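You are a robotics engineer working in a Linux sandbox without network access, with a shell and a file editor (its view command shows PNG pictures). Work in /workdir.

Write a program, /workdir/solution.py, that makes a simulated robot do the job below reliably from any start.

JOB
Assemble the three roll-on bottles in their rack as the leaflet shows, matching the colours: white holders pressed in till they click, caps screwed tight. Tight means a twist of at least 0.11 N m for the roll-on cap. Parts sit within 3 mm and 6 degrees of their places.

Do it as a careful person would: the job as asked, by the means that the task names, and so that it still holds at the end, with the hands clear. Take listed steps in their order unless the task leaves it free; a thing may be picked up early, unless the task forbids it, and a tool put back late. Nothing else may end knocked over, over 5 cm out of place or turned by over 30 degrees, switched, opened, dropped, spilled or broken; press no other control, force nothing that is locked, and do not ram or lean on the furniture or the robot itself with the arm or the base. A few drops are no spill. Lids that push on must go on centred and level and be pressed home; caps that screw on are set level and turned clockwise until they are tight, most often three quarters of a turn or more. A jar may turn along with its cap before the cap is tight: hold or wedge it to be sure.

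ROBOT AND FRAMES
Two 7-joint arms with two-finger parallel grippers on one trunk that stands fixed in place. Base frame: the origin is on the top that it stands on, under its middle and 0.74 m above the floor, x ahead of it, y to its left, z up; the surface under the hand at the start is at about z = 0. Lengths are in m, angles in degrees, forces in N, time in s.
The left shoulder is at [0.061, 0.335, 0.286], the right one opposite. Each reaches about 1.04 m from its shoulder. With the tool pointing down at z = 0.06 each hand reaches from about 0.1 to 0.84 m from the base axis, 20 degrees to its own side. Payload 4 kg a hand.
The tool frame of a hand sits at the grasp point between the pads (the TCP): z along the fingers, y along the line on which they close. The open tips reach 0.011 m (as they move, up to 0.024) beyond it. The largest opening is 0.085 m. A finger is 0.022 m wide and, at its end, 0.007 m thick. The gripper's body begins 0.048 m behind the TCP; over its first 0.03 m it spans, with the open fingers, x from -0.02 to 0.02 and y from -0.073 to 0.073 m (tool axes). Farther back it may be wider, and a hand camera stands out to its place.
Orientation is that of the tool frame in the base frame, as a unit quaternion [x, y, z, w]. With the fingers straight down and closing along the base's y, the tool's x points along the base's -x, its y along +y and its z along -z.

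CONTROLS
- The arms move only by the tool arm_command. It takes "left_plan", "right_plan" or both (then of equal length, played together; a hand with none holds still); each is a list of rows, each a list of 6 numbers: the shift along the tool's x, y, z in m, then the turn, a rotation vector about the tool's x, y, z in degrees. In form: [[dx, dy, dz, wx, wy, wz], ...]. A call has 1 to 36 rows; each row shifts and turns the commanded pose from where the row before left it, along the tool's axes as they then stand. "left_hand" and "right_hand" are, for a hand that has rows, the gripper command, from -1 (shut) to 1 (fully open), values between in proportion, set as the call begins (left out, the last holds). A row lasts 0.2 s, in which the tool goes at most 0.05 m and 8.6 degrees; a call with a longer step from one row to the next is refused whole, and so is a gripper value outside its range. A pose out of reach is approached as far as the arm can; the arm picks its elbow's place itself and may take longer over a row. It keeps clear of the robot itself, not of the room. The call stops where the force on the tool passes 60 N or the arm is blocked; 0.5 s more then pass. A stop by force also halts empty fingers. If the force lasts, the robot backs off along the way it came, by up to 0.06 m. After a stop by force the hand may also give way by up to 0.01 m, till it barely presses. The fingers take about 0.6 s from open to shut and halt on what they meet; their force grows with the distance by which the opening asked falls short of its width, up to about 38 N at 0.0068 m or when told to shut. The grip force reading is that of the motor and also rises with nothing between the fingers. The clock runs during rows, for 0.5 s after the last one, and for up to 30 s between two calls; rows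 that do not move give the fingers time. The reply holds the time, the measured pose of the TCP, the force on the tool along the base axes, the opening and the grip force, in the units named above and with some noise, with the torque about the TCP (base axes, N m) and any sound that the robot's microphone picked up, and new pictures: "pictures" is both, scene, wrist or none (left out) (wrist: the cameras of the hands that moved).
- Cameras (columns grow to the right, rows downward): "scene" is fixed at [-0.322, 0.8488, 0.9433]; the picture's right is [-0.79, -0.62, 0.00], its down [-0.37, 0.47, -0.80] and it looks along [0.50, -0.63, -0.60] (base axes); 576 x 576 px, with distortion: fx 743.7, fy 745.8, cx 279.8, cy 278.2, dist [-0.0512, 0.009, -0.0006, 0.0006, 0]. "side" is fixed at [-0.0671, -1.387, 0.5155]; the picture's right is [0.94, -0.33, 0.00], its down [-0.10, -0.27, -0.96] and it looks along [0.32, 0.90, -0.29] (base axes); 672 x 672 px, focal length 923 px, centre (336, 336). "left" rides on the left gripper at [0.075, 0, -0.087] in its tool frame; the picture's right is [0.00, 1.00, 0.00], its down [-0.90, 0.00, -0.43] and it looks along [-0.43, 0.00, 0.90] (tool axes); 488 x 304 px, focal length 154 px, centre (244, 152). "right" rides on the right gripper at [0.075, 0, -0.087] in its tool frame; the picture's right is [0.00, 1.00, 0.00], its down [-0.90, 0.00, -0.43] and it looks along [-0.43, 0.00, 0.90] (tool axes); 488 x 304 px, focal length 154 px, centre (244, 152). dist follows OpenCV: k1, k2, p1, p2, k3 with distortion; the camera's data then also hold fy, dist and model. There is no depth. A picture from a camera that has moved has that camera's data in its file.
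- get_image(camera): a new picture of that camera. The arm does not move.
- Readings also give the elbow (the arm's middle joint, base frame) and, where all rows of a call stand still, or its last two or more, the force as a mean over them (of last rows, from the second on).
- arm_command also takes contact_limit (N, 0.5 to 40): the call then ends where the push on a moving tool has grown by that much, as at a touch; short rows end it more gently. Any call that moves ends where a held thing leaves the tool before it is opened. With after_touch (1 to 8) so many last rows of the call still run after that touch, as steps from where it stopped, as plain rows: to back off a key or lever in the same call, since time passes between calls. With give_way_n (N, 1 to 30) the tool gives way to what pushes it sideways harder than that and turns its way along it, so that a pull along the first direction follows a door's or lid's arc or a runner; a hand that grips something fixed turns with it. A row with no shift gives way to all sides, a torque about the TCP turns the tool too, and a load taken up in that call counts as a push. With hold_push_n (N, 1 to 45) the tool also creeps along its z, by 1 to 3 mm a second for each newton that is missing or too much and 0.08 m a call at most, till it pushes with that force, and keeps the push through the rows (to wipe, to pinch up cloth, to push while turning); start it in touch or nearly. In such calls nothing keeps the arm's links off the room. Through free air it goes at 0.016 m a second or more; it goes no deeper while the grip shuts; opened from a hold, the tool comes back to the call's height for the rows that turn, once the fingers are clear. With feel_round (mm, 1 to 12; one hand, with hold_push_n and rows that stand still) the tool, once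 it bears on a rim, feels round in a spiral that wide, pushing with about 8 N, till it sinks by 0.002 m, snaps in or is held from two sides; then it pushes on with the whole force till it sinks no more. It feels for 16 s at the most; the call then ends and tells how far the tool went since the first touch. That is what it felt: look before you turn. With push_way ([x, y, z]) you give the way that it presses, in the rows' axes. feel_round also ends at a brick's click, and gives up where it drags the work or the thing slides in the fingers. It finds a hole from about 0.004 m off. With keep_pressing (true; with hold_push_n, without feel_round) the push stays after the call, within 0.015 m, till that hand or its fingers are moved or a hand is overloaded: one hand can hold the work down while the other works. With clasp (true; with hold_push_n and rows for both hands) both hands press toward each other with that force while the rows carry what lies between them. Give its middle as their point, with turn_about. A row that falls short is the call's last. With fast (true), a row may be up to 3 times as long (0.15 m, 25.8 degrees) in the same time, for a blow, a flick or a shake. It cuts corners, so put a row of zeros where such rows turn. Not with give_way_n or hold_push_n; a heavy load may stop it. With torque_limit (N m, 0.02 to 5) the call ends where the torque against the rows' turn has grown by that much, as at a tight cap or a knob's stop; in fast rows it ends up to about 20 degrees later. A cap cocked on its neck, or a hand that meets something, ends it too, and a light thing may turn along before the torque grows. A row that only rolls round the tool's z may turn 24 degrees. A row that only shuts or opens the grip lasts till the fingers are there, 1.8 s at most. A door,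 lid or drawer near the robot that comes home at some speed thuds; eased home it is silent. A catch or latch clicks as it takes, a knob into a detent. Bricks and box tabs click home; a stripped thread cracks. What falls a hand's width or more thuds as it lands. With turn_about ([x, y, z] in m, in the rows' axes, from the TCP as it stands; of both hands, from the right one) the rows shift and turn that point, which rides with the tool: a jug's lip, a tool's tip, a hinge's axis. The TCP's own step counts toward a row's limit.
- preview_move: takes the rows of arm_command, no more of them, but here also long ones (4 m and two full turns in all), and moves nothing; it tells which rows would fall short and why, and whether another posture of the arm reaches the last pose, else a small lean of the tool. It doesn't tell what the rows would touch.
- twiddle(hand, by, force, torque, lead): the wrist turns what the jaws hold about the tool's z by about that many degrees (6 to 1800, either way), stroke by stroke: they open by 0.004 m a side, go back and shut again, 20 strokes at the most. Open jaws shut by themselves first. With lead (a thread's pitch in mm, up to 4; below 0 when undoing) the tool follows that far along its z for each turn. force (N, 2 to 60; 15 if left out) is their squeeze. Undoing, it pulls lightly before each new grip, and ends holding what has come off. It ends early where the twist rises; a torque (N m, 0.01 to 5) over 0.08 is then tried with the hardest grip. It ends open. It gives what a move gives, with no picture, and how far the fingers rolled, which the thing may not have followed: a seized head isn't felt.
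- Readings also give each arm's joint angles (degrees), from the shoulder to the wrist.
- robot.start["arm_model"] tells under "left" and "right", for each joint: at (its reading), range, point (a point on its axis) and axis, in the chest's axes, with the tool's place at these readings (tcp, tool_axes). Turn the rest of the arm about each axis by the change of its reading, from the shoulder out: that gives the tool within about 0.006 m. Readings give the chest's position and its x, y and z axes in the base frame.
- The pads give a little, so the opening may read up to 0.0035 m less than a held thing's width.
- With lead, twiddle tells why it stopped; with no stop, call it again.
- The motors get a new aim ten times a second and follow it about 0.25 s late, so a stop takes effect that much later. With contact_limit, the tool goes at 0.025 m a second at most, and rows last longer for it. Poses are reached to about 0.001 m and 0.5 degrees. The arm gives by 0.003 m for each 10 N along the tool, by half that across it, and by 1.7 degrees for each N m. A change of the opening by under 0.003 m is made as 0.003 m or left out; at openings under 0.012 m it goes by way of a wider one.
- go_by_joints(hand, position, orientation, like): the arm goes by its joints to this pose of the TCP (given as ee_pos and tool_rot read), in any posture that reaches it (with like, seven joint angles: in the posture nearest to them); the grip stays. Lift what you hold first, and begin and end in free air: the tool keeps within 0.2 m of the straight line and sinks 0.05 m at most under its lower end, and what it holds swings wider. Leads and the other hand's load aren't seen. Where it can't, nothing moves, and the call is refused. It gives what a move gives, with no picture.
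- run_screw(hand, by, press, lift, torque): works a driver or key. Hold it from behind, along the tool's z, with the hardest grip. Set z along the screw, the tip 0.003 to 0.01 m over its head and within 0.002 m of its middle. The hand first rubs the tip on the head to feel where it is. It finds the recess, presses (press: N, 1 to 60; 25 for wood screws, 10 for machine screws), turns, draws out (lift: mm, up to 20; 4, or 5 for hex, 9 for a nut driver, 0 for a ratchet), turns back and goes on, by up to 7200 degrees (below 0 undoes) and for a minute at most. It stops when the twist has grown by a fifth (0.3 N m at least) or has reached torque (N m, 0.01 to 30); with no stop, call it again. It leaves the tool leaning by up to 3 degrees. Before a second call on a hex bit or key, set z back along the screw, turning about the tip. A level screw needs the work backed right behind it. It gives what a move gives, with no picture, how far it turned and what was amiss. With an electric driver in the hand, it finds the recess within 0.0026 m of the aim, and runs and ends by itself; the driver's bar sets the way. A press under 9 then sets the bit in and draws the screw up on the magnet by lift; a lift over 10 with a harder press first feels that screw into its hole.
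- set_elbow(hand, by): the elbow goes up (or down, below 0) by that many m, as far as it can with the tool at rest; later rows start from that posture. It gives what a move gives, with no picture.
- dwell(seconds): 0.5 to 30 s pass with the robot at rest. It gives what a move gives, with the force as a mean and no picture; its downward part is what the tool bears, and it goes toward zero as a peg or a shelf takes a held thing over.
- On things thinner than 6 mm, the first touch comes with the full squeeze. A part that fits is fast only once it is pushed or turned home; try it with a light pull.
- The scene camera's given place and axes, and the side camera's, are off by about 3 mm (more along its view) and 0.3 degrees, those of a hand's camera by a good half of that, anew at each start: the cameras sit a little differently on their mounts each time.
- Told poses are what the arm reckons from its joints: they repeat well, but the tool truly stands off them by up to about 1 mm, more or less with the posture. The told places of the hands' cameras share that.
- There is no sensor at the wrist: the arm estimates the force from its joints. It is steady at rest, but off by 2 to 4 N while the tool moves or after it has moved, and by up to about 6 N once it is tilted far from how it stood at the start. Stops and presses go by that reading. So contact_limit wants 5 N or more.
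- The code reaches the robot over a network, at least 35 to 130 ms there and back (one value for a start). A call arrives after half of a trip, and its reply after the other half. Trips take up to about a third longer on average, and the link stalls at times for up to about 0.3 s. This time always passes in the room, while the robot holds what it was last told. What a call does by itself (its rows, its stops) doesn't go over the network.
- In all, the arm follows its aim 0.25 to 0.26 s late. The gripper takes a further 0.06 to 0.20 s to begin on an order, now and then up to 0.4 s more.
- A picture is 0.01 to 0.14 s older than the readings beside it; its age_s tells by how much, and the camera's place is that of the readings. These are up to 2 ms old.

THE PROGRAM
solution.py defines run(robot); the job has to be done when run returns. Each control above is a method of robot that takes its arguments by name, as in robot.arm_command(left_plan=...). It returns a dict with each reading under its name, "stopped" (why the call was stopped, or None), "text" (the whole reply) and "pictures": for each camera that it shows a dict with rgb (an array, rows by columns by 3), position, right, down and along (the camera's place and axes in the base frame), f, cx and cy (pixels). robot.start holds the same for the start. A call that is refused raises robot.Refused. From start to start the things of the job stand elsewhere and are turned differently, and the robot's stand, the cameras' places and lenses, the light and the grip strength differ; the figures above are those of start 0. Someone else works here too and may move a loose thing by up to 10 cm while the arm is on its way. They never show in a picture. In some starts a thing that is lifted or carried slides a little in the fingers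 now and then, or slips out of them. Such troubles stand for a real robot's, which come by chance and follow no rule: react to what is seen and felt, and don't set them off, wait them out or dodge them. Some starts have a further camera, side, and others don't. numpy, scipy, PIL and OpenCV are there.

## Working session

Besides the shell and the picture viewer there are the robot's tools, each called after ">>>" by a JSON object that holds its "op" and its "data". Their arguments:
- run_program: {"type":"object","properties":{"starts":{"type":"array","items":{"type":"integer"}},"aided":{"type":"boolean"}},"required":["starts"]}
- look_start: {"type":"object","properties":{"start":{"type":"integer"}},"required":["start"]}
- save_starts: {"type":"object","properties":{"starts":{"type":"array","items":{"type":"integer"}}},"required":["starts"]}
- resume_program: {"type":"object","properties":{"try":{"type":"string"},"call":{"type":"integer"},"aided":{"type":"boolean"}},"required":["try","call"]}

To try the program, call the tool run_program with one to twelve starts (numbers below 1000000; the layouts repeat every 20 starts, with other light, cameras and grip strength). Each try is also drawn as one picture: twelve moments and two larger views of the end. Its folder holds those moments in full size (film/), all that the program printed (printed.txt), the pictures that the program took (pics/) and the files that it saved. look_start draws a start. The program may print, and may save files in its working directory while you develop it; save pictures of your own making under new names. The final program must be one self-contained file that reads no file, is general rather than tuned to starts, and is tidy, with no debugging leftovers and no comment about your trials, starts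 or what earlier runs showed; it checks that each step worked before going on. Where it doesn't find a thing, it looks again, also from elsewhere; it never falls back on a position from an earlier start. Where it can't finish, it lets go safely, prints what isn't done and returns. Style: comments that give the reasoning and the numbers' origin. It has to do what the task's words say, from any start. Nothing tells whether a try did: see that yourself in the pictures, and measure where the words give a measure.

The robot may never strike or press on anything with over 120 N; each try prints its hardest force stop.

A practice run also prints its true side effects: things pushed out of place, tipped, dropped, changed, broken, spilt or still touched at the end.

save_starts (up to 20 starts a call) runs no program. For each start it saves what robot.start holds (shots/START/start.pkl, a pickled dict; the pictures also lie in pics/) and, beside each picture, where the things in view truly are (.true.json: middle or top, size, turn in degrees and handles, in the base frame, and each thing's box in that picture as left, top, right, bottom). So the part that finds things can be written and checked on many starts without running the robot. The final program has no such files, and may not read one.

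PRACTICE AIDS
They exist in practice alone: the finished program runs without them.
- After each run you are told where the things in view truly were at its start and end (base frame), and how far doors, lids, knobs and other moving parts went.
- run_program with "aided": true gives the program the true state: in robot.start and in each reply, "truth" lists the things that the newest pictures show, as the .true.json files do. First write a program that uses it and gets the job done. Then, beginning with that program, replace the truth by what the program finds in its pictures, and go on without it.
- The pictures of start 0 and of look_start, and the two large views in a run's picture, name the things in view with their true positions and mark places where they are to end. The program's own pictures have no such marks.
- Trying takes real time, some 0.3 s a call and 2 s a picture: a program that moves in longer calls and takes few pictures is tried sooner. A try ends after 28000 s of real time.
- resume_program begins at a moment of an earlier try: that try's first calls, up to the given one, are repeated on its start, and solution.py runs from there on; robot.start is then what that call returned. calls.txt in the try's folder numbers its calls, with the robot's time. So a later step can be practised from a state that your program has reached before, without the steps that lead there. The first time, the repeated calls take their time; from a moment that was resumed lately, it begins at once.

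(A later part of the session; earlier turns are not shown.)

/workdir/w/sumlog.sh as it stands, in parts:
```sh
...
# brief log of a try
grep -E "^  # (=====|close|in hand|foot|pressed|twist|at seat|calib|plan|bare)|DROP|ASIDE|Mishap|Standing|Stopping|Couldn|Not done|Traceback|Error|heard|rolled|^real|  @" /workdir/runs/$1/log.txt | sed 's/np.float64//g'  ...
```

>>> {"op": "run_program", "data": {"starts": [20,21,22,24,27,35,36,37]}}

```text
start 20: the program ran to its end; ended at 1183 s after 523 calls; force stops 0; side effects: none; picture: runs/021_start20/film.png
truly, at the start (base frame, m): capping rack middle [0.258, -0.022, 0.015], turned 140.0 degrees; roll-on bottle middle [0.451, 0.275, 0.04], turned -77.0 degrees; roller ball middle [0.3, -0.457, 0.013], turned -90.0 degrees; roll-on bottle middle [0.467, 0.205, 0.04], turned -77.0 degrees; roller ball middle [0.3, -0.313, 0.013], turned -90.0 degrees; roll-on bottle middle [0.435, 0.345, 0.04], turned -77.0 degrees; roller ball middle [0.3, -0.385, 0.013], turned -90.0 degrees; ball holder middle [0.318, 0.318, 0.015], turned -77.0 degrees; roll-on cap middle [0.42, -0.313, 0.023], turned -90.0 degrees; ball holder middle [0.334, 0.248, 0.015], turned -77.0 degrees; roll-on cap middle [0.42, -0.385, 0.023], turned -90.0 degrees; ball holder middle [0.351, 0.178, 0.015], turned -77.0 degrees; roll-on cap middle [0.42, -0.457, 0.023], turned -90.0 degrees; first roll-on tray middle [0.393, 0.262, 0.006], turned -77.0 degrees; second roll-on tray middle [0.36, -0.385, 0.006], turned -90.0 degrees; roll-on leaflet middle [0.622, -0.444, 0.133], turned -91.0 degrees
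truly, at the end (base frame, m): capping rack middle [0.258, -0.022, 0.015], turned 140.0 degrees; roll-on bottle middle [0.303, -0.071, 0.045], turned 48.0 degrees; roller ball middle [0.304, -0.07, 0.089], turned 28.0 degrees; roll-on bottle middle [0.253, -0.028, 0.045], turned -132.0 degrees; roller ball middle [0.253, -0.028, 0.089], turned -27.0 degrees; roll-on bottle middle [0.202, 0.014, 0.045], turned -132.0 degrees; roller ball middle [0.202, 0.015, 0.089], turned 10.0 degrees; ball holder middle [0.202, 0.014, 0.081], turned -69.0 degrees; roll-on cap middle [0.303, -0.071, 0.084], turned 93.0 degrees; ball holder middle [0.253, -0.028, 0.081], turned -62.0 degrees; roll-on cap middle [0.253, -0.028, 0.084], turned -161.0 degrees; ball holder middle [0.303, -0.071, 0.081], turned -44.0 degrees; roll-on cap middle [0.202, 0.014, 0.084], turned -162.0 degrees; second roll-on tray middle [0.36, -0.385, 0.006], turned -90.0 degrees; small parcel middle [0.2, 0.75, 0.16], turned 0.0 degrees; first roll-on tray middle [0.393, 0.262, 0.006], turned -77.0 degrees
Mishap: the pink bottle slid in the fingers.
Mishap: the pink bottle slid in the fingers.
Mishap: the violet bottle slid in the fingers.
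real 1901 cpu 137

start 21: the program ran to its end; ended at 1087 s after 491 calls; force stops 0; side effects: none; picture: runs/021_start21/film.png
truly, at the start (base frame, m): capping rack middle [0.14, -0.039, 0.015], turned 69.0 degrees; roll-on bottle middle [0.422, 0.405, 0.04], turned -96.0 degrees; roller ball middle [0.244, -0.375, 0.013], turned -87.0 degrees; roll-on bottle middle [0.415, 0.333, 0.04], turned -96.0 degrees; roller ball middle [0.237, -0.231, 0.013], turned -87.0 degrees; roll-on bottle middle [0.43, 0.477, 0.04], turned -96.0 degrees; roller ball middle [0.24, -0.303, 0.013], turned -87.0 degrees; ball holder middle [0.311, 0.489, 0.015], turned -96.0 degrees; roll-on cap middle [0.356, -0.225, 0.023], turned -87.0 degrees; ball holder middle [0.303, 0.418, 0.015], turned -96.0 degrees; roll-on cap middle [0.36, -0.296, 0.023], turned -87.0 degrees; ball holder middle [0.295, 0.346, 0.015], turned -96.0 degrees; roll-on cap middle [0.364, -0.368, 0.023], turned -87.0 degrees; roll-on leaflet middle [0.56, -0.33, 0.133], turned -90.0 degrees; second roll-on tray middle [0.3, -0.3, 0.006], turned -87.0 degrees; first roll-on tray middle [0.363, 0.411, 0.006], turned -96.0 degrees
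truly, at the end (base frame, m): capping rack middle [0.14, -0.039, 0.015], turned 68.0 degrees; roll-on bottle middle [0.108, -0.097, 0.045], turned 156.0 degrees; roll-on bottle middle [0.133, -0.036, 0.045], turned -114.0 degrees; roll-on bottle middle [0.157, 0.025, 0.045], turned 156.0 degrees; ball holder middle [0.108, -0.097, 0.081], turned -165.0 degrees; roll-on cap middle [0.108, -0.097, 0.084], turned 74.0 degrees; ball holder middle [0.157, 0.025, 0.081], turned -151.0 degrees; roll-on cap middle [0.133, -0.036, 0.084], turned 70.0 degrees; ball holder middle [0.133, -0.036, 0.081], turned -135.0 degrees; roll-on cap middle [0.157, 0.025, 0.084], turned 144.0 degrees; first roll-on tray middle [0.363, 0.411, 0.006], turned -96.0 degrees; second roll-on tray middle [0.3, -0.3, 0.006], turned -87.0 degrees; roll-on leaflet middle [0.56, -0.33, 0.133], turned -90.0 degrees
Mishap: the pink bottle slid in the fingers.
Mishap: the violet bottle slid in the fingers.
Mishap: the white holder is not where it was.
real 1903 cpu 107

start 22: the program ran to its end; ended at 695 s after 370 calls; force stops 0; side effects: none; picture: runs/021_start22/film.png
truly, at the start (base frame, m): capping rack middle [0.194, -0.018, 0.015], turned -97.0 degrees; roll-on bottle middle [0.48, 0.29, 0.04], turned -118.0 degrees; roller ball middle [0.3, -0.407, 0.013], turned -90.0 degrees; roll-on bottle middle [0.446, 0.226, 0.04], turned -118.0 degrees; roller ball middle [0.3, -0.263, 0.013], turned -90.0 degrees; roll-on bottle middle [0.514, 0.353, 0.04], turned -118.0 degrees; roller ball middle [0.3, -0.335, 0.013], turned -90.0 degrees; ball holder middle [0.408, 0.41, 0.015], turned -118.0 degrees; roll-on cap middle [0.42, -0.263, 0.023], turned -90.0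 degrees; ball holder middle [0.374, 0.347, 0.015], turned -118.0 degrees; roll-on cap middle [0.42, -0.335, 0.023], turned -90.0 degrees; ball holder middle [0.34, 0.283, 0.015], turned -118.0 degrees; roll-on cap middle [0.42, -0.407, 0.023], turned -90.0 degrees; roll-on leaflet middle [0.616, -0.379, 0.133], turned -92.0 degrees; second roll-on tray middle [0.36, -0.335, 0.006], turned -90.0 degrees; first roll-on tray middle [0.427, 0.318, 0.006], turned -118.0 degrees
truly, at the end (base frame, m): capping rack middle [0.194, -0.018, 0.015], turned -97.0 degrees; roll-on bottle middle [0.209, 0.047, 0.045], turned 81.0 degrees; roller ball middle [0.21, 0.047, 0.089], turned 65.0 degrees; roll-on bottle middle [0.202, -0.019, 0.045], turned 171.0 degrees; roller ball middle [0.202, -0.019, 0.089], turned 27.0 degrees; roll-on bottle middle [0.194, -0.084, 0.045], turned 171.0 degrees; roller ball middle [0.193, -0.085, 0.089], turned 20.0 degrees; ball holder middle [0.202, -0.019, 0.081], turned 71.0 degrees; roll-on cap middle [0.209, 0.047, 0.084], turned -157.0 degrees; ball holder middle [0.209, 0.047, 0.081], turned 100.0 degrees; roll-on cap middle [0.202, -0.019, 0.084], turned -113.0 degrees; ball holder middle [0.194, -0.084, 0.081], turned 106.0 degrees; roll-on cap middle [0.194, -0.084, 0.084], turned -114.0 degrees; second roll-on tray middle [0.36, -0.335, 0.006], turned -90.0 degrees; first roll-on tray middle [0.427, 0.318, 0.006], turned -118.0 degrees; roll-on leaflet middle [0.616, -0.379, 0.133], turned -92.0 degrees
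real 1310 cpu 24

start 24: the program ran to its end; ended at 784 s after 387 calls; force stops 0; side effects: none; picture: runs/021_start24/film.png
truly, at the start (base frame, m): capping rack middle [0.195, 0.052, 0.015], turned 113.0 degrees; roll-on bottle middle [0.43, 0.381, 0.04], turned -75.0 degrees; roller ball middle [0.247, -0.391, 0.013], turned -90.0 degrees; roll-on bottle middle [0.449, 0.312, 0.04], turned -75.0 degrees; roller ball middle [0.248, -0.247, 0.013], turned -90.0 degrees; roll-on bottle middle [0.411, 0.451, 0.04], turned -75.0 degrees; roller ball middle [0.247, -0.319, 0.013], turned -90.0 degrees; ball holder middle [0.295, 0.419, 0.015], turned -75.0 degrees; roll-on cap middle [0.368, -0.248, 0.023], turned -90.0 degrees; ball holder middle [0.314, 0.35, 0.015], turned -75.0 degrees; roll-on cap middle [0.367, -0.32, 0.023], turned -90.0 degrees; ball holder middle [0.333, 0.28, 0.015], turned -75.0 degrees; roll-on cap middle [0.367, -0.392, 0.023], turned -90.0 degrees; roll-on leaflet middle [0.56, -0.33, 0.133], turned -90.0 degrees; first roll-on tray middle [0.372, 0.366, 0.006], turned -75.0 degrees; second roll-on tray middle [0.307, -0.32, 0.006], turned -90.0 degrees
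truly, at the end (base frame, m): capping rack middle [0.195, 0.052, 0.015], turned 113.0 degrees; roll-on bottle middle [0.214, -0.012, 0.045], turned 21.0 degrees; roll-on bottle middle [0.188, 0.049, 0.045], turned -159.0 degrees; roll-on bottle middle [0.162, 0.11, 0.045], turned -159.0 degrees; ball holder middle [0.162, 0.11, 0.081], turned -84.0 degrees; roll-on cap middle [0.214, -0.012, 0.084], turned 96.0 degrees; ball holder middle [0.188, 0.049, 0.081], turned -84.0 degrees; roll-on cap middle [0.188, 0.049, 0.084], turned 110.0 degrees; ball holder middle [0.214, -0.012, 0.081], turned -72.0 degrees; roll-on cap middle [0.162, 0.11, 0.084], turned 170.0 degrees; first roll-on tray middle [0.372, 0.366, 0.006], turned -75.0 degrees; second roll-on tray middle [0.307, -0.32, 0.006], turned -90.0 degrees; roll-on leaflet middle [0.56, -0.33, 0.133], turned -90.0 degrees
real 1434 cpu 24

start 27: the program ran to its end; ended at 651 s after 335 calls; force stops 0; side effects: none; picture: runs/021_start27/film.png
truly, at the start (base frame, m): capping rack middle [0.212, 0.196, 0.015], turned -149.0 degrees; roll-on bottle middle [0.415, 0.454, 0.04], turned -87.0 degrees; roller ball middle [0.245, -0.31, 0.013], turned -90.0 degrees; roll-on bottle middle [0.419, 0.382, 0.04], turned -87.0 degrees; roller ball middle [0.245, -0.166, 0.013], turned -90.0 degrees; roll-on bottle middle [0.411, 0.526, 0.04], turned -87.0 degrees; roller ball middle [0.245, -0.238, 0.013], turned -90.0 degrees; ball holder middle [0.291, 0.52, 0.015], turned -87.0 degrees; roll-on cap middle [0.365, -0.166, 0.023], turned -90.0 degrees; ball holder middle [0.295, 0.448, 0.015], turned -87.0 degrees; roll-on cap middle [0.365, -0.238, 0.023], turned -90.0 degrees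; ball holder middle [0.299, 0.376, 0.015], turned -87.0 degrees; roll-on cap middle [0.365, -0.31, 0.023], turned -90.0 degrees; first roll-on tray middle [0.355, 0.451, 0.006], turned -87.0 degrees; second roll-on tray middle [0.305, -0.238, 0.006], turned -90.0 degrees; roll-on leaflet middle [0.57, -0.308, 0.133], turned -90.0 degrees
truly, at the end (base frame, m): capping rack middle [0.212, 0.196, 0.015], turned -149.0 degrees; roll-on bottle middle [0.273, 0.223, 0.045], turned -151.0 degrees; roller ball middle [0.273, 0.222, 0.089], turned 22.0 degrees; roll-on bottle middle [0.216, 0.189, 0.045], turned -61.0 degrees; roller ball middle [0.216, 0.189, 0.089], turned -17.0 degrees; roll-on bottle middle [0.393, 0.472, 0.021], turned -133.0 degrees; roller ball middle [0.245, -0.238, 0.013], turned -90.0 degrees; ball holder middle [0.273, 0.223, 0.081], turned -73.0 degrees; roll-on cap middle [0.273, 0.223, 0.084], turned 161.0 degrees; ball holder middle [0.216, 0.189, 0.081], turned -94.0 degrees; roll-on cap middle [0.216, 0.189, 0.084], turned 118.0 degrees; ball holder middle [0.299, 0.376, 0.015], turned -87.0 degrees; roll-on cap middle [0.365, -0.31, 0.023], turned -90.0 degrees; first roll-on tray middle [0.355, 0.451, 0.006], turned -87.0 degrees; roll-on leaflet middle [0.57, -0.308, 0.133], turned -90.0 degrees; second roll-on tray middle [0.305, -0.238, 0.006], turned -90.0 degrees
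Mishap: the left arm didn't get there (stopped in row 3 (left hand): the held thing left the tool; the commanded pose is now the measured one).
Mishap: the violet pocket is out of reach.
Mishap: the violet pocket is out of reach.
Mishap: the violet pocket is out of reach.
Mishap: the violet pocket is out of reach.
Mishap: the violet pocket is out of reach.
Mishap: the violet pocket is out of reach.
Mishap: the pink cap is not where it was.
Not done: the bottle for the violet pocket.
Not done: the holder for the violet pocket.
Not done: the ball for the violet pocket.
Not done: the cap for the violet pocket.
real 1143 cpu 51

start 35: the program ran to its end; ended at 861 s after 437 calls; force stops 0; side effects: none; picture: runs/021_start35/film.png
truly, at the start (base frame, m): capping rack middle [0.183, -0.01, 0.015], turned -147.0 degrees; roll-on bottle middle [0.422, 0.389, 0.04], turned -88.0 degrees; roller ball middle [0.299, -0.458, 0.013], turned -90.0 degrees; roll-on bottle middle [0.425, 0.317, 0.04], turned -88.0 degrees; roller ball middle [0.3, -0.314, 0.013], turned -90.0 degrees; roll-on bottle middle [0.42, 0.461, 0.04], turned -88.0 degrees; roller ball middle [0.299, -0.386, 0.013], turned -90.0 degrees; ball holder middle [0.3, 0.457, 0.015], turned -88.0 degrees; roll-on cap middle [0.42, -0.314, 0.023], turned -90.0 degrees; ball holder middle [0.302, 0.385, 0.015], turned -88.0 degrees; roll-on cap middle [0.419, -0.386, 0.023], turned -90.0 degrees; ball holder middle [0.305, 0.313, 0.015], turned -88.0 degrees; roll-on cap middle [0.419, -0.458, 0.023], turned -90.0 degrees; roll-on leaflet middle [0.617, -0.387, 0.133], turned -90.0 degrees; second roll-on tray middle [0.359, -0.386, 0.006], turned -90.0 degrees; first roll-on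 tray middle [0.362, 0.387, 0.006], turned -88.0 degrees
truly, at the end (base frame, m): capping rack middle [0.183, -0.01, 0.015], turned -147.0 degrees; roll-on bottle middle [0.242, 0.019, 0.045], turned 30.0 degrees; roller ball middle [0.242, 0.019, 0.089], turned 57.0 degrees; roll-on bottle middle [0.187, -0.017, 0.045], turned 120.0 degrees; roller ball middle [0.187, -0.017, 0.089], turned -13.0 degrees; roll-on bottle middle [0.131, -0.052, 0.045], turned 120.0 degrees; roller ball middle [0.131, -0.052, 0.089], turned 45.0 degrees; ball holder middle [0.242, 0.019, 0.081], turned 93.0 degrees; roll-on cap middle [0.242, 0.019, 0.084], turned 165.0 degrees; ball holder middle [0.131, -0.052, 0.081], turned 76.0 degrees; roll-on cap middle [0.187, -0.017, 0.084], turned -180.0 degrees; ball holder middle [0.187, -0.017, 0.081], turned 107.0 degrees; roll-on cap middle [0.131, -0.052, 0.084], turned -150.0 degrees; first roll-on tray middle [0.362, 0.387, 0.006], turned -88.0 degrees; second roll-on tray middle [0.359, -0.386, 0.006], turned -90.0 degrees; roll-on leaflet middle [0.617, -0.387, 0.133], turned -90.0 degrees
Mishap: the green cap slid in the fingers.
Mishap: the green cap is not where it was.
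real 1582 cpu 25

start 36: the program ran to its end; ended at 861 s after 431 calls; force stops 0; side effects: none; picture: runs/021_start36/film.png
truly, at the start (base frame, m): capping rack middle [0.197, -0.057, 0.015], turned -34.0 degrees; roll-on bottle middle [0.473, 0.226, 0.04], turned -113.0 degrees; roller ball middle [0.292, -0.515, 0.013], turned -88.0 degrees; roll-on bottle middle [0.445, 0.159, 0.04], turned -113.0 degrees; roller ball middle [0.288, -0.371, 0.013], turned -88.0 degrees; roll-on bottle middle [0.501, 0.292, 0.04], turned -113.0 degrees; roller ball middle [0.29, -0.443, 0.013], turned -88.0 degrees; ball holder middle [0.39, 0.339, 0.015], turned -113.0 degrees; roll-on cap middle [0.408, -0.367, 0.023], turned -88.0 degrees; ball holder middle [0.362, 0.272, 0.015], turned -113.0 degrees; roll-on cap middle [0.41, -0.439, 0.023], turned -88.0 degrees; ball holder middle [0.334, 0.206, 0.015], turned -113.0 degrees; roll-on cap middle [0.412, -0.511, 0.023], turned -88.0 degrees; roll-on leaflet middle [0.617, -0.49, 0.133], turned -92.0 degrees; second roll-on tray middle [0.35, -0.441, 0.006], turned -88.0 degrees; first roll-on tray middle [0.417, 0.249, 0.006], turned -113.0 degrees
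truly, at the end (base frame, m): capping rack middle [0.197, -0.057, 0.015], turned -34.0 degrees; roll-on bottle middle [0.146, -0.013, 0.045], turned 54.0 degrees; roller ball middle [0.146, -0.013, 0.089], turned 146.0 degrees; roll-on bottle middle [0.201, -0.05, 0.045], turned -126.0 degrees; roller ball middle [0.201, -0.05, 0.089], turned 86.0 degrees; roll-on bottle middle [0.256, -0.087, 0.045], turned -126.0 degrees; roller ball middle [0.256, -0.087, 0.089], turned -76.0 degrees; ball holder middle [0.146, -0.013, 0.081], turned 142.0 degrees; roll-on cap middle [0.146, -0.013, 0.084], turned -80.0 degrees; ball holder middle [0.201, -0.05, 0.081], turned 151.0 degrees; roll-on cap middle [0.201, -0.05, 0.084], turned -94.0 degrees; ball holder middle [0.256, -0.087, 0.081], turned 169.0 degrees; roll-on cap middle [0.256, -0.087, 0.084], turned 101.0 degrees; second roll-on tray middle [0.35, -0.441, 0.006], turned -88.0 degrees; first roll-on tray middle [0.417, 0.249, 0.006], turned -113.0 degrees; roll-on leaflet middle [0.617, -0.49, 0.133], turned -92.0 degrees
Mishap: the white holder is not where it was.
real 1564 cpu 47

start 37: the program ran to its end; ended at 945 s after 469 calls; force stops 0; side effects: none; picture: runs/021_start37/film.png
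truly, at the start (base frame, m): capping rack middle [0.2, -0.005, 0.015], turned -37.0 degrees; roll-on bottle middle [0.442, 0.393, 0.04], turned -111.0 degrees; roller ball middle [0.296, -0.349, 0.013], turned -88.0 degrees; roll-on bottle middle [0.416, 0.325, 0.04], turned -111.0 degrees; roller ball middle [0.29, -0.205, 0.013], turned -88.0 degrees; roll-on bottle middle [0.468, 0.46, 0.04], turned -111.0 degrees; roller ball middle [0.293, -0.277, 0.013], turned -88.0 degrees; ball holder middle [0.356, 0.503, 0.015], turned -111.0 degrees; roll-on cap middle [0.41, -0.2, 0.023], turned -88.0 degrees; ball holder middle [0.33, 0.436, 0.015], turned -111.0 degrees; roll-on cap middle [0.413, -0.272, 0.023], turned -88.0 degrees; ball holder middle [0.304, 0.369, 0.015], turned -111.0 degrees; roll-on cap middle [0.416, -0.344, 0.023], turned -88.0 degrees; roll-on leaflet middle [0.61, -0.33, 0.133], turned -90.0 degrees; second roll-on tray middle [0.353, -0.274, 0.006], turned -88.0 degrees; first roll-on tray middle [0.386, 0.414, 0.006], turned -111.0 degrees
truly, at the end (base frame, m): capping rack middle [0.2, -0.005, 0.015], turned -38.0 degrees; roll-on bottle middle [0.153, 0.042, 0.045], turned 51.0 degrees; roller ball middle [0.153, 0.042, 0.089], turned 65.0 degrees; roll-on bottle middle [0.205, 0.001, 0.045], turned -130.0 degrees; roller ball middle [0.205, 0.001, 0.089], turned 22.0 degrees; roll-on bottle middle [0.257, -0.039, 0.045], turned -130.0 degrees; roller ball middle [0.257, -0.039, 0.089], turned 24.0 degrees; ball holder middle [0.205, 0.001, 0.081], turned 103.0 degrees; roll-on cap middle [0.153, 0.042, 0.084], turned -141.0 degrees; ball holder middle [0.153, 0.042, 0.081], turned 119.0 degrees; roll-on cap middle [0.205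, 0.001, 0.084], turned -143.0 degrees; ball holder middle [0.257, -0.039, 0.081], turned 119.0 degrees; roll-on cap middle [0.257, -0.039, 0.084], turned -83.0 degrees; first roll-on tray middle [0.386, 0.414, 0.006], turned -111.0 degrees; second roll-on tray middle [0.353, -0.274, 0.006], turned -88.0 degrees; roll-on leaflet middle [0.61, -0.33, 0.133], turned -90.0 degrees
Mishap: the violet bottle slid in the fingers.
Mishap: the violet bottle slid in the fingers.
real 1691 cpu 71
```

```bash
cd /workdir/w; for s in 20 21 37 35; do echo == $s; grep -E "=====|in hand|Mishap|# close|# foot" ../runs/021_start$s/log.txt | sed 's/np.float64//g' | cut -c1-120 | awk '/=====/{printf "\n%s %s: ", $3,$4; next} /in hand/{printf "hand(%s %s) ", $4,$5; next} /foot/{printf "foot %.4f ", $3; next} /close/{printf "close %s ", $NF; next} {printf "%s", $0}'; echo; done
```

```text
== 20

bottle pink: close 0.95 hand(1.0 0.7) hand(4.1 0.54) Mishap: the pink bottle slid in the fingers.
bottle pink: close 0.96 hand(-1.1 0.71) hand(3.1 0.53) Mishap: the pink bottle slid in the fingers.
bottle pink: close 0.96 hand(0.5 0.71) hand(2.9 0.67) foot 0.0129 
bottle green: close 0.95 hand(1.0 0.72) hand(0.4 0.69) foot 0.0101 
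bottle violet: close 0.96 hand(-1.2 0.7) hand(3.3 0.65) Mishap: the violet bottle slid in the fingers.
bottle violet: close 0.97 hand(-1.2 0.71) hand(-0.8 0.64) foot 0.0102 
holder pink: close 0.97 hand(-0.1 0.84) hand(-0.1 0.63) foot 0.0760 
holder green: close 0.97 hand(0.5 0.87) hand(0.7 0.55) foot 0.0775 
holder violet: close 0.97 hand(0.3 0.85) hand(0.2 0.71) foot 0.0778 
ball pink: close 1.0 hand(0.5 0.8) hand(0.0 0.66) foot 0.0864 
ball green: close 1.0 hand(0.0 1.0) hand(-0.7 0.67) foot 0.0862 
ball violet: close 1.0 hand(0.2 0.88) hand(-0.8 0.63) foot 0.0866 
cap pink: close 1.0 hand(-3.2 0.65) hand(-2.4 0.62) foot 0.0701 
cap green: close 1.0 hand(-0.7 0.74) hand(1.3 0.8) foot 0.0702 
cap violet: close 1.0 hand(-0.3 0.8) hand(1.6 0.98) foot 0.0897 
== 21

bottle pink: close 0.99 hand(0.0 0.67) hand(2.8 0.67) Mishap: the pink bottle slid in the fingers.
bottle pink: close 0.99 hand(1.3 0.79) hand(1.3 0.69) foot 0.0105 
bottle green: close 0.93 hand(-0.1 0.7) hand(-0.5 0.71) foot 0.0100 
bottle violet: close 0.85 hand(-0.7 0.69) hand(3.3 0.66) Mishap: the violet bottle slid in the fingers.
bottle violet: close 0.87 hand(-0.7 0.69) hand(0.6 0.67) foot 0.0101 
holder pink: close 0.98 hand(0.4 0.82) hand(0.1 0.86) foot 0.0784 
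holder green: close 0.95 hand(0.5 0.79) hand(0.3 0.78) foot 0.0758 
holder violet: close -0.32 Mishap: the white holder is not where it was.
holder violet: close 0.95 hand(-0.5 0.73) hand(-0.7 0.61) foot 0.0768 
ball pink: close 0.98 hand(0.0 0.95) hand(-0.3 0.91) foot 0.0859 
ball green: close 1.0 hand(-0.4 0.92) hand(-0.5 0.92) foot 0.0865 
ball violet: close 0.94 hand(-0.0 0.88) hand(-0.3 0.8) foot 0.0859 
cap pink: close 1.0 hand(-2.6 0.72) hand(-1.9 0.7) foot 0.0900 
cap green: close 1.0 hand(-0.5 0.91) hand(-0.4 0.84) foot 0.0701 
cap violet: close 1.0 hand(0.2 0.61) hand(0.9 0.85) foot 0.0908 
== 37

bottle pink: close 0.95 hand(-0.6 0.7) hand(0.6 0.66) foot 0.0100 
bottle green: close 0.84 hand(-0.3 0.68) hand(-0.2 0.67) foot 0.0098 
bottle violet: close 0.93 hand(-1.1 0.69) hand(2.7 0.69) Mishap: the violet bottle slid in the fingers.
bottle violet: close 0.96 hand(0.5 0.67) hand(3.4 0.65) Mishap: the violet bottle slid in the fingers.
bottle violet: close 0.95 hand(-0.3 0.77) hand(-0.5 0.74) hand(-0.5 0.74) foot 0.0101 
holder pink: close 0.96 hand(-0.0 0.79) hand(-0.0 0.49) foot 0.0778 
holder green: close 0.91 hand(0.1 0.73) hand(0.0 0.51) foot 0.0764 
holder violet: close 0.96 hand(-0.5 0.67) hand(-0.8 0.57) foot 0.0765 
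ball pink: close 0.88 hand(0.2 0.85) hand(0.3 0.98) foot 0.0870 
ball green: close 1.0 hand(0.4 0.77) hand(0.1 0.97) foot 0.0867 
ball violet: close 1.0 hand(0.1 1.0) hand(-0.1 0.74) foot 0.0870 
cap pink: close 1.0 hand(-1.9 0.73) hand(-1.5 0.59) hand(-1.4 0.61) foot 0.0699 
cap green: close 1.0 hand(-1.1 0.86) hand(-1.4 0.76) foot 0.0773 
cap violet: close 1.0 hand(-1.0 0.77) hand(-0.2 0.81) foot 0.0700 
== 35

bottle pink: close 0.96 hand(0.4 0.65) hand(-0.2 0.71) foot 0.0100 
bottle green: close 0.99 hand(0.1 0.61) hand(1.1 0.66) foot 0.0100 
bottle violet: close 0.96 hand(0.1 0.68) hand(0.1 0.68) hand(0.2 0.7) foot 0.0101 
holder pink: close 0.93 hand(-0.2 0.8) hand(0.0 0.52) foot 0.0778 
holder green: close 0.97 hand(-0.6 0.8) hand(-0.2 0.64) foot 0.0772 
holder violet: close 0.97 hand(0.1 0.75) hand(0.3 0.69) foot 0.0776 
ball pink: close 1.0 hand(0.4 0.92) hand(-0.2 0.82) foot 0.0868 
ball green: close 1.0 hand(0.3 1.0) hand(-0.0 0.77) foot 0.0858 
ball violet: close 1.0 hand(-0.1 0.92) hand(-0.7 0.82) foot 0.0860 
cap pink: close 1.0 hand(-1.7 0.84) hand(-1.1 0.68) foot 0.0703 
cap green: close 1.0 hand(-1.0 0.74) hand(1.9 0.86) Mishap: the green cap slid in the fingers.
cap green: close -0.32 Mishap: the green cap is not where it was.
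cap green: close 1.0 hand(0.1 0.93) hand(1.7 0.86) foot 0.0776 
cap violet: close 1.0 hand(-0.2 0.85) hand(1.8 0.88) foot 0.0776 
```

```bash
cd /workdir/w && grep -n "Mishap" ../runs/021_start27/log.txt | head -3; awk '/===== bottle violet/{c++} c==1' ../runs/021_start27/log.txt | cut -c1-260 | head -40
```

```text
142:Mishap: the left arm didn't get there (stopped in row 3 (left hand): the held thing left the tool; the commanded pose is now the measured one).
147:Mishap: the violet pocket is out of reach.
152:Mishap: the violet pocket is out of reach.
  # ===== bottle violet
      177.9 l [350.5 280.2 270.7] h0.0 l0.3 w45.1 g0.1 F[0.5, -0.3, 0.6] T-0.12 q[ 11   1   2 113   0  66  -9] 
      179.1 l [349.3 279.7 269.5] h0.0 l0.4 w85.1 g0.1 F[0.4, -1.3, 0.7] T0.01 q[ 12   1   2 113   0  66 -10] 
    [view 25 left]
      181.4 l [349.7 440.4 270.1] h0.0 l0.3 w85.1 g0.0 F[-0.6, -1.9, 0.3] T0.06 q[-19   3   2 111   0  66  21] 
      182.6 l [350.2 439.2 270.1] h0.0 l0.3 w85.1 g0.1 F[0.3, -1.4, -0.1] T0.08 q[-19   3   2 110   0  66  21] 
    [view 26 left]
  # all [('violet bottle', [411.0, 527.0, 40.0], 0, 0, 0.84, 111), ('white holder', [295.0, 447.0, 15.0], 0, 0, 0.72, 56), ('white holder', [299.0, 375.0, 15.0], 0, 0, 0.74, 59), ('white holder', [290.0, 520.0, 15.0], 0, 0, 0.71, 54), ('white holder', [245.0, 
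  # plan 21.5
      186.3 l [413.7 527.7 141.4] h3.9 l8.0 w85.1 g0.0 F[0.8, -1.8, 1.5] T-0.06 q[-27  29   0 101   4  57  20] 
      187.5 l [414.  526.4 124.5] h4.4 l8.0 w52.0 g0.1 F[-0.1, -1.4, 0.6] T-0.05 q[-27  31   0 102   4  54  20] 
    [view 27 left]
  # close [0.4097 0.5265 0.005 ] [-1.1057 -0.4504  0.    ] -0.5 0.94
      188.8 l [412.9 526.6 105.8] h3.9 l7.9 w44.0 g0.0 F[0.1, -1.7, 2.1] T0.1 q[-27  33   0 104   4  51  21] 
      191.1 l [413.6 526.2  63.9] h3.9 l8.0 w44.0 g0.1 F[0.2, -1.4, 2.6] T0.04 q[-27  37   0 106   4  44  20] 
      192.6 l [413.5 526.1  63.9] h3.9 l8.0 w32.0 g30.0 F[0.1, -1.2, 2.3] T0.07 q[-27  37   0 106   4  44  20] 
    [view 28 left]
  # in hand 0.1 0.79
      193.9 l [413.6 526.4 177.3] h3.9 l7.9 w24.0 g0.1 F[0.4, -1.0, 0.1] T-0.12 q[-27  26   0  99   4  62  21] stopped in row 3 (left hand): the held thing left the tool; the commanded pose is now the measured one
Mishap: the left arm didn't get there (stopped in row 3 (left hand): the held thing left the tool; the commanded pose is now the measured one).
    [view 29 left]
  # 
      195.3 l [413.7 526.4 177.3] h3.9 l8.0 w37.1 g0.1 F[0.2, -1.4, 0.3] T-0.13 q[-27  26   0  99   4  62  21] 
```

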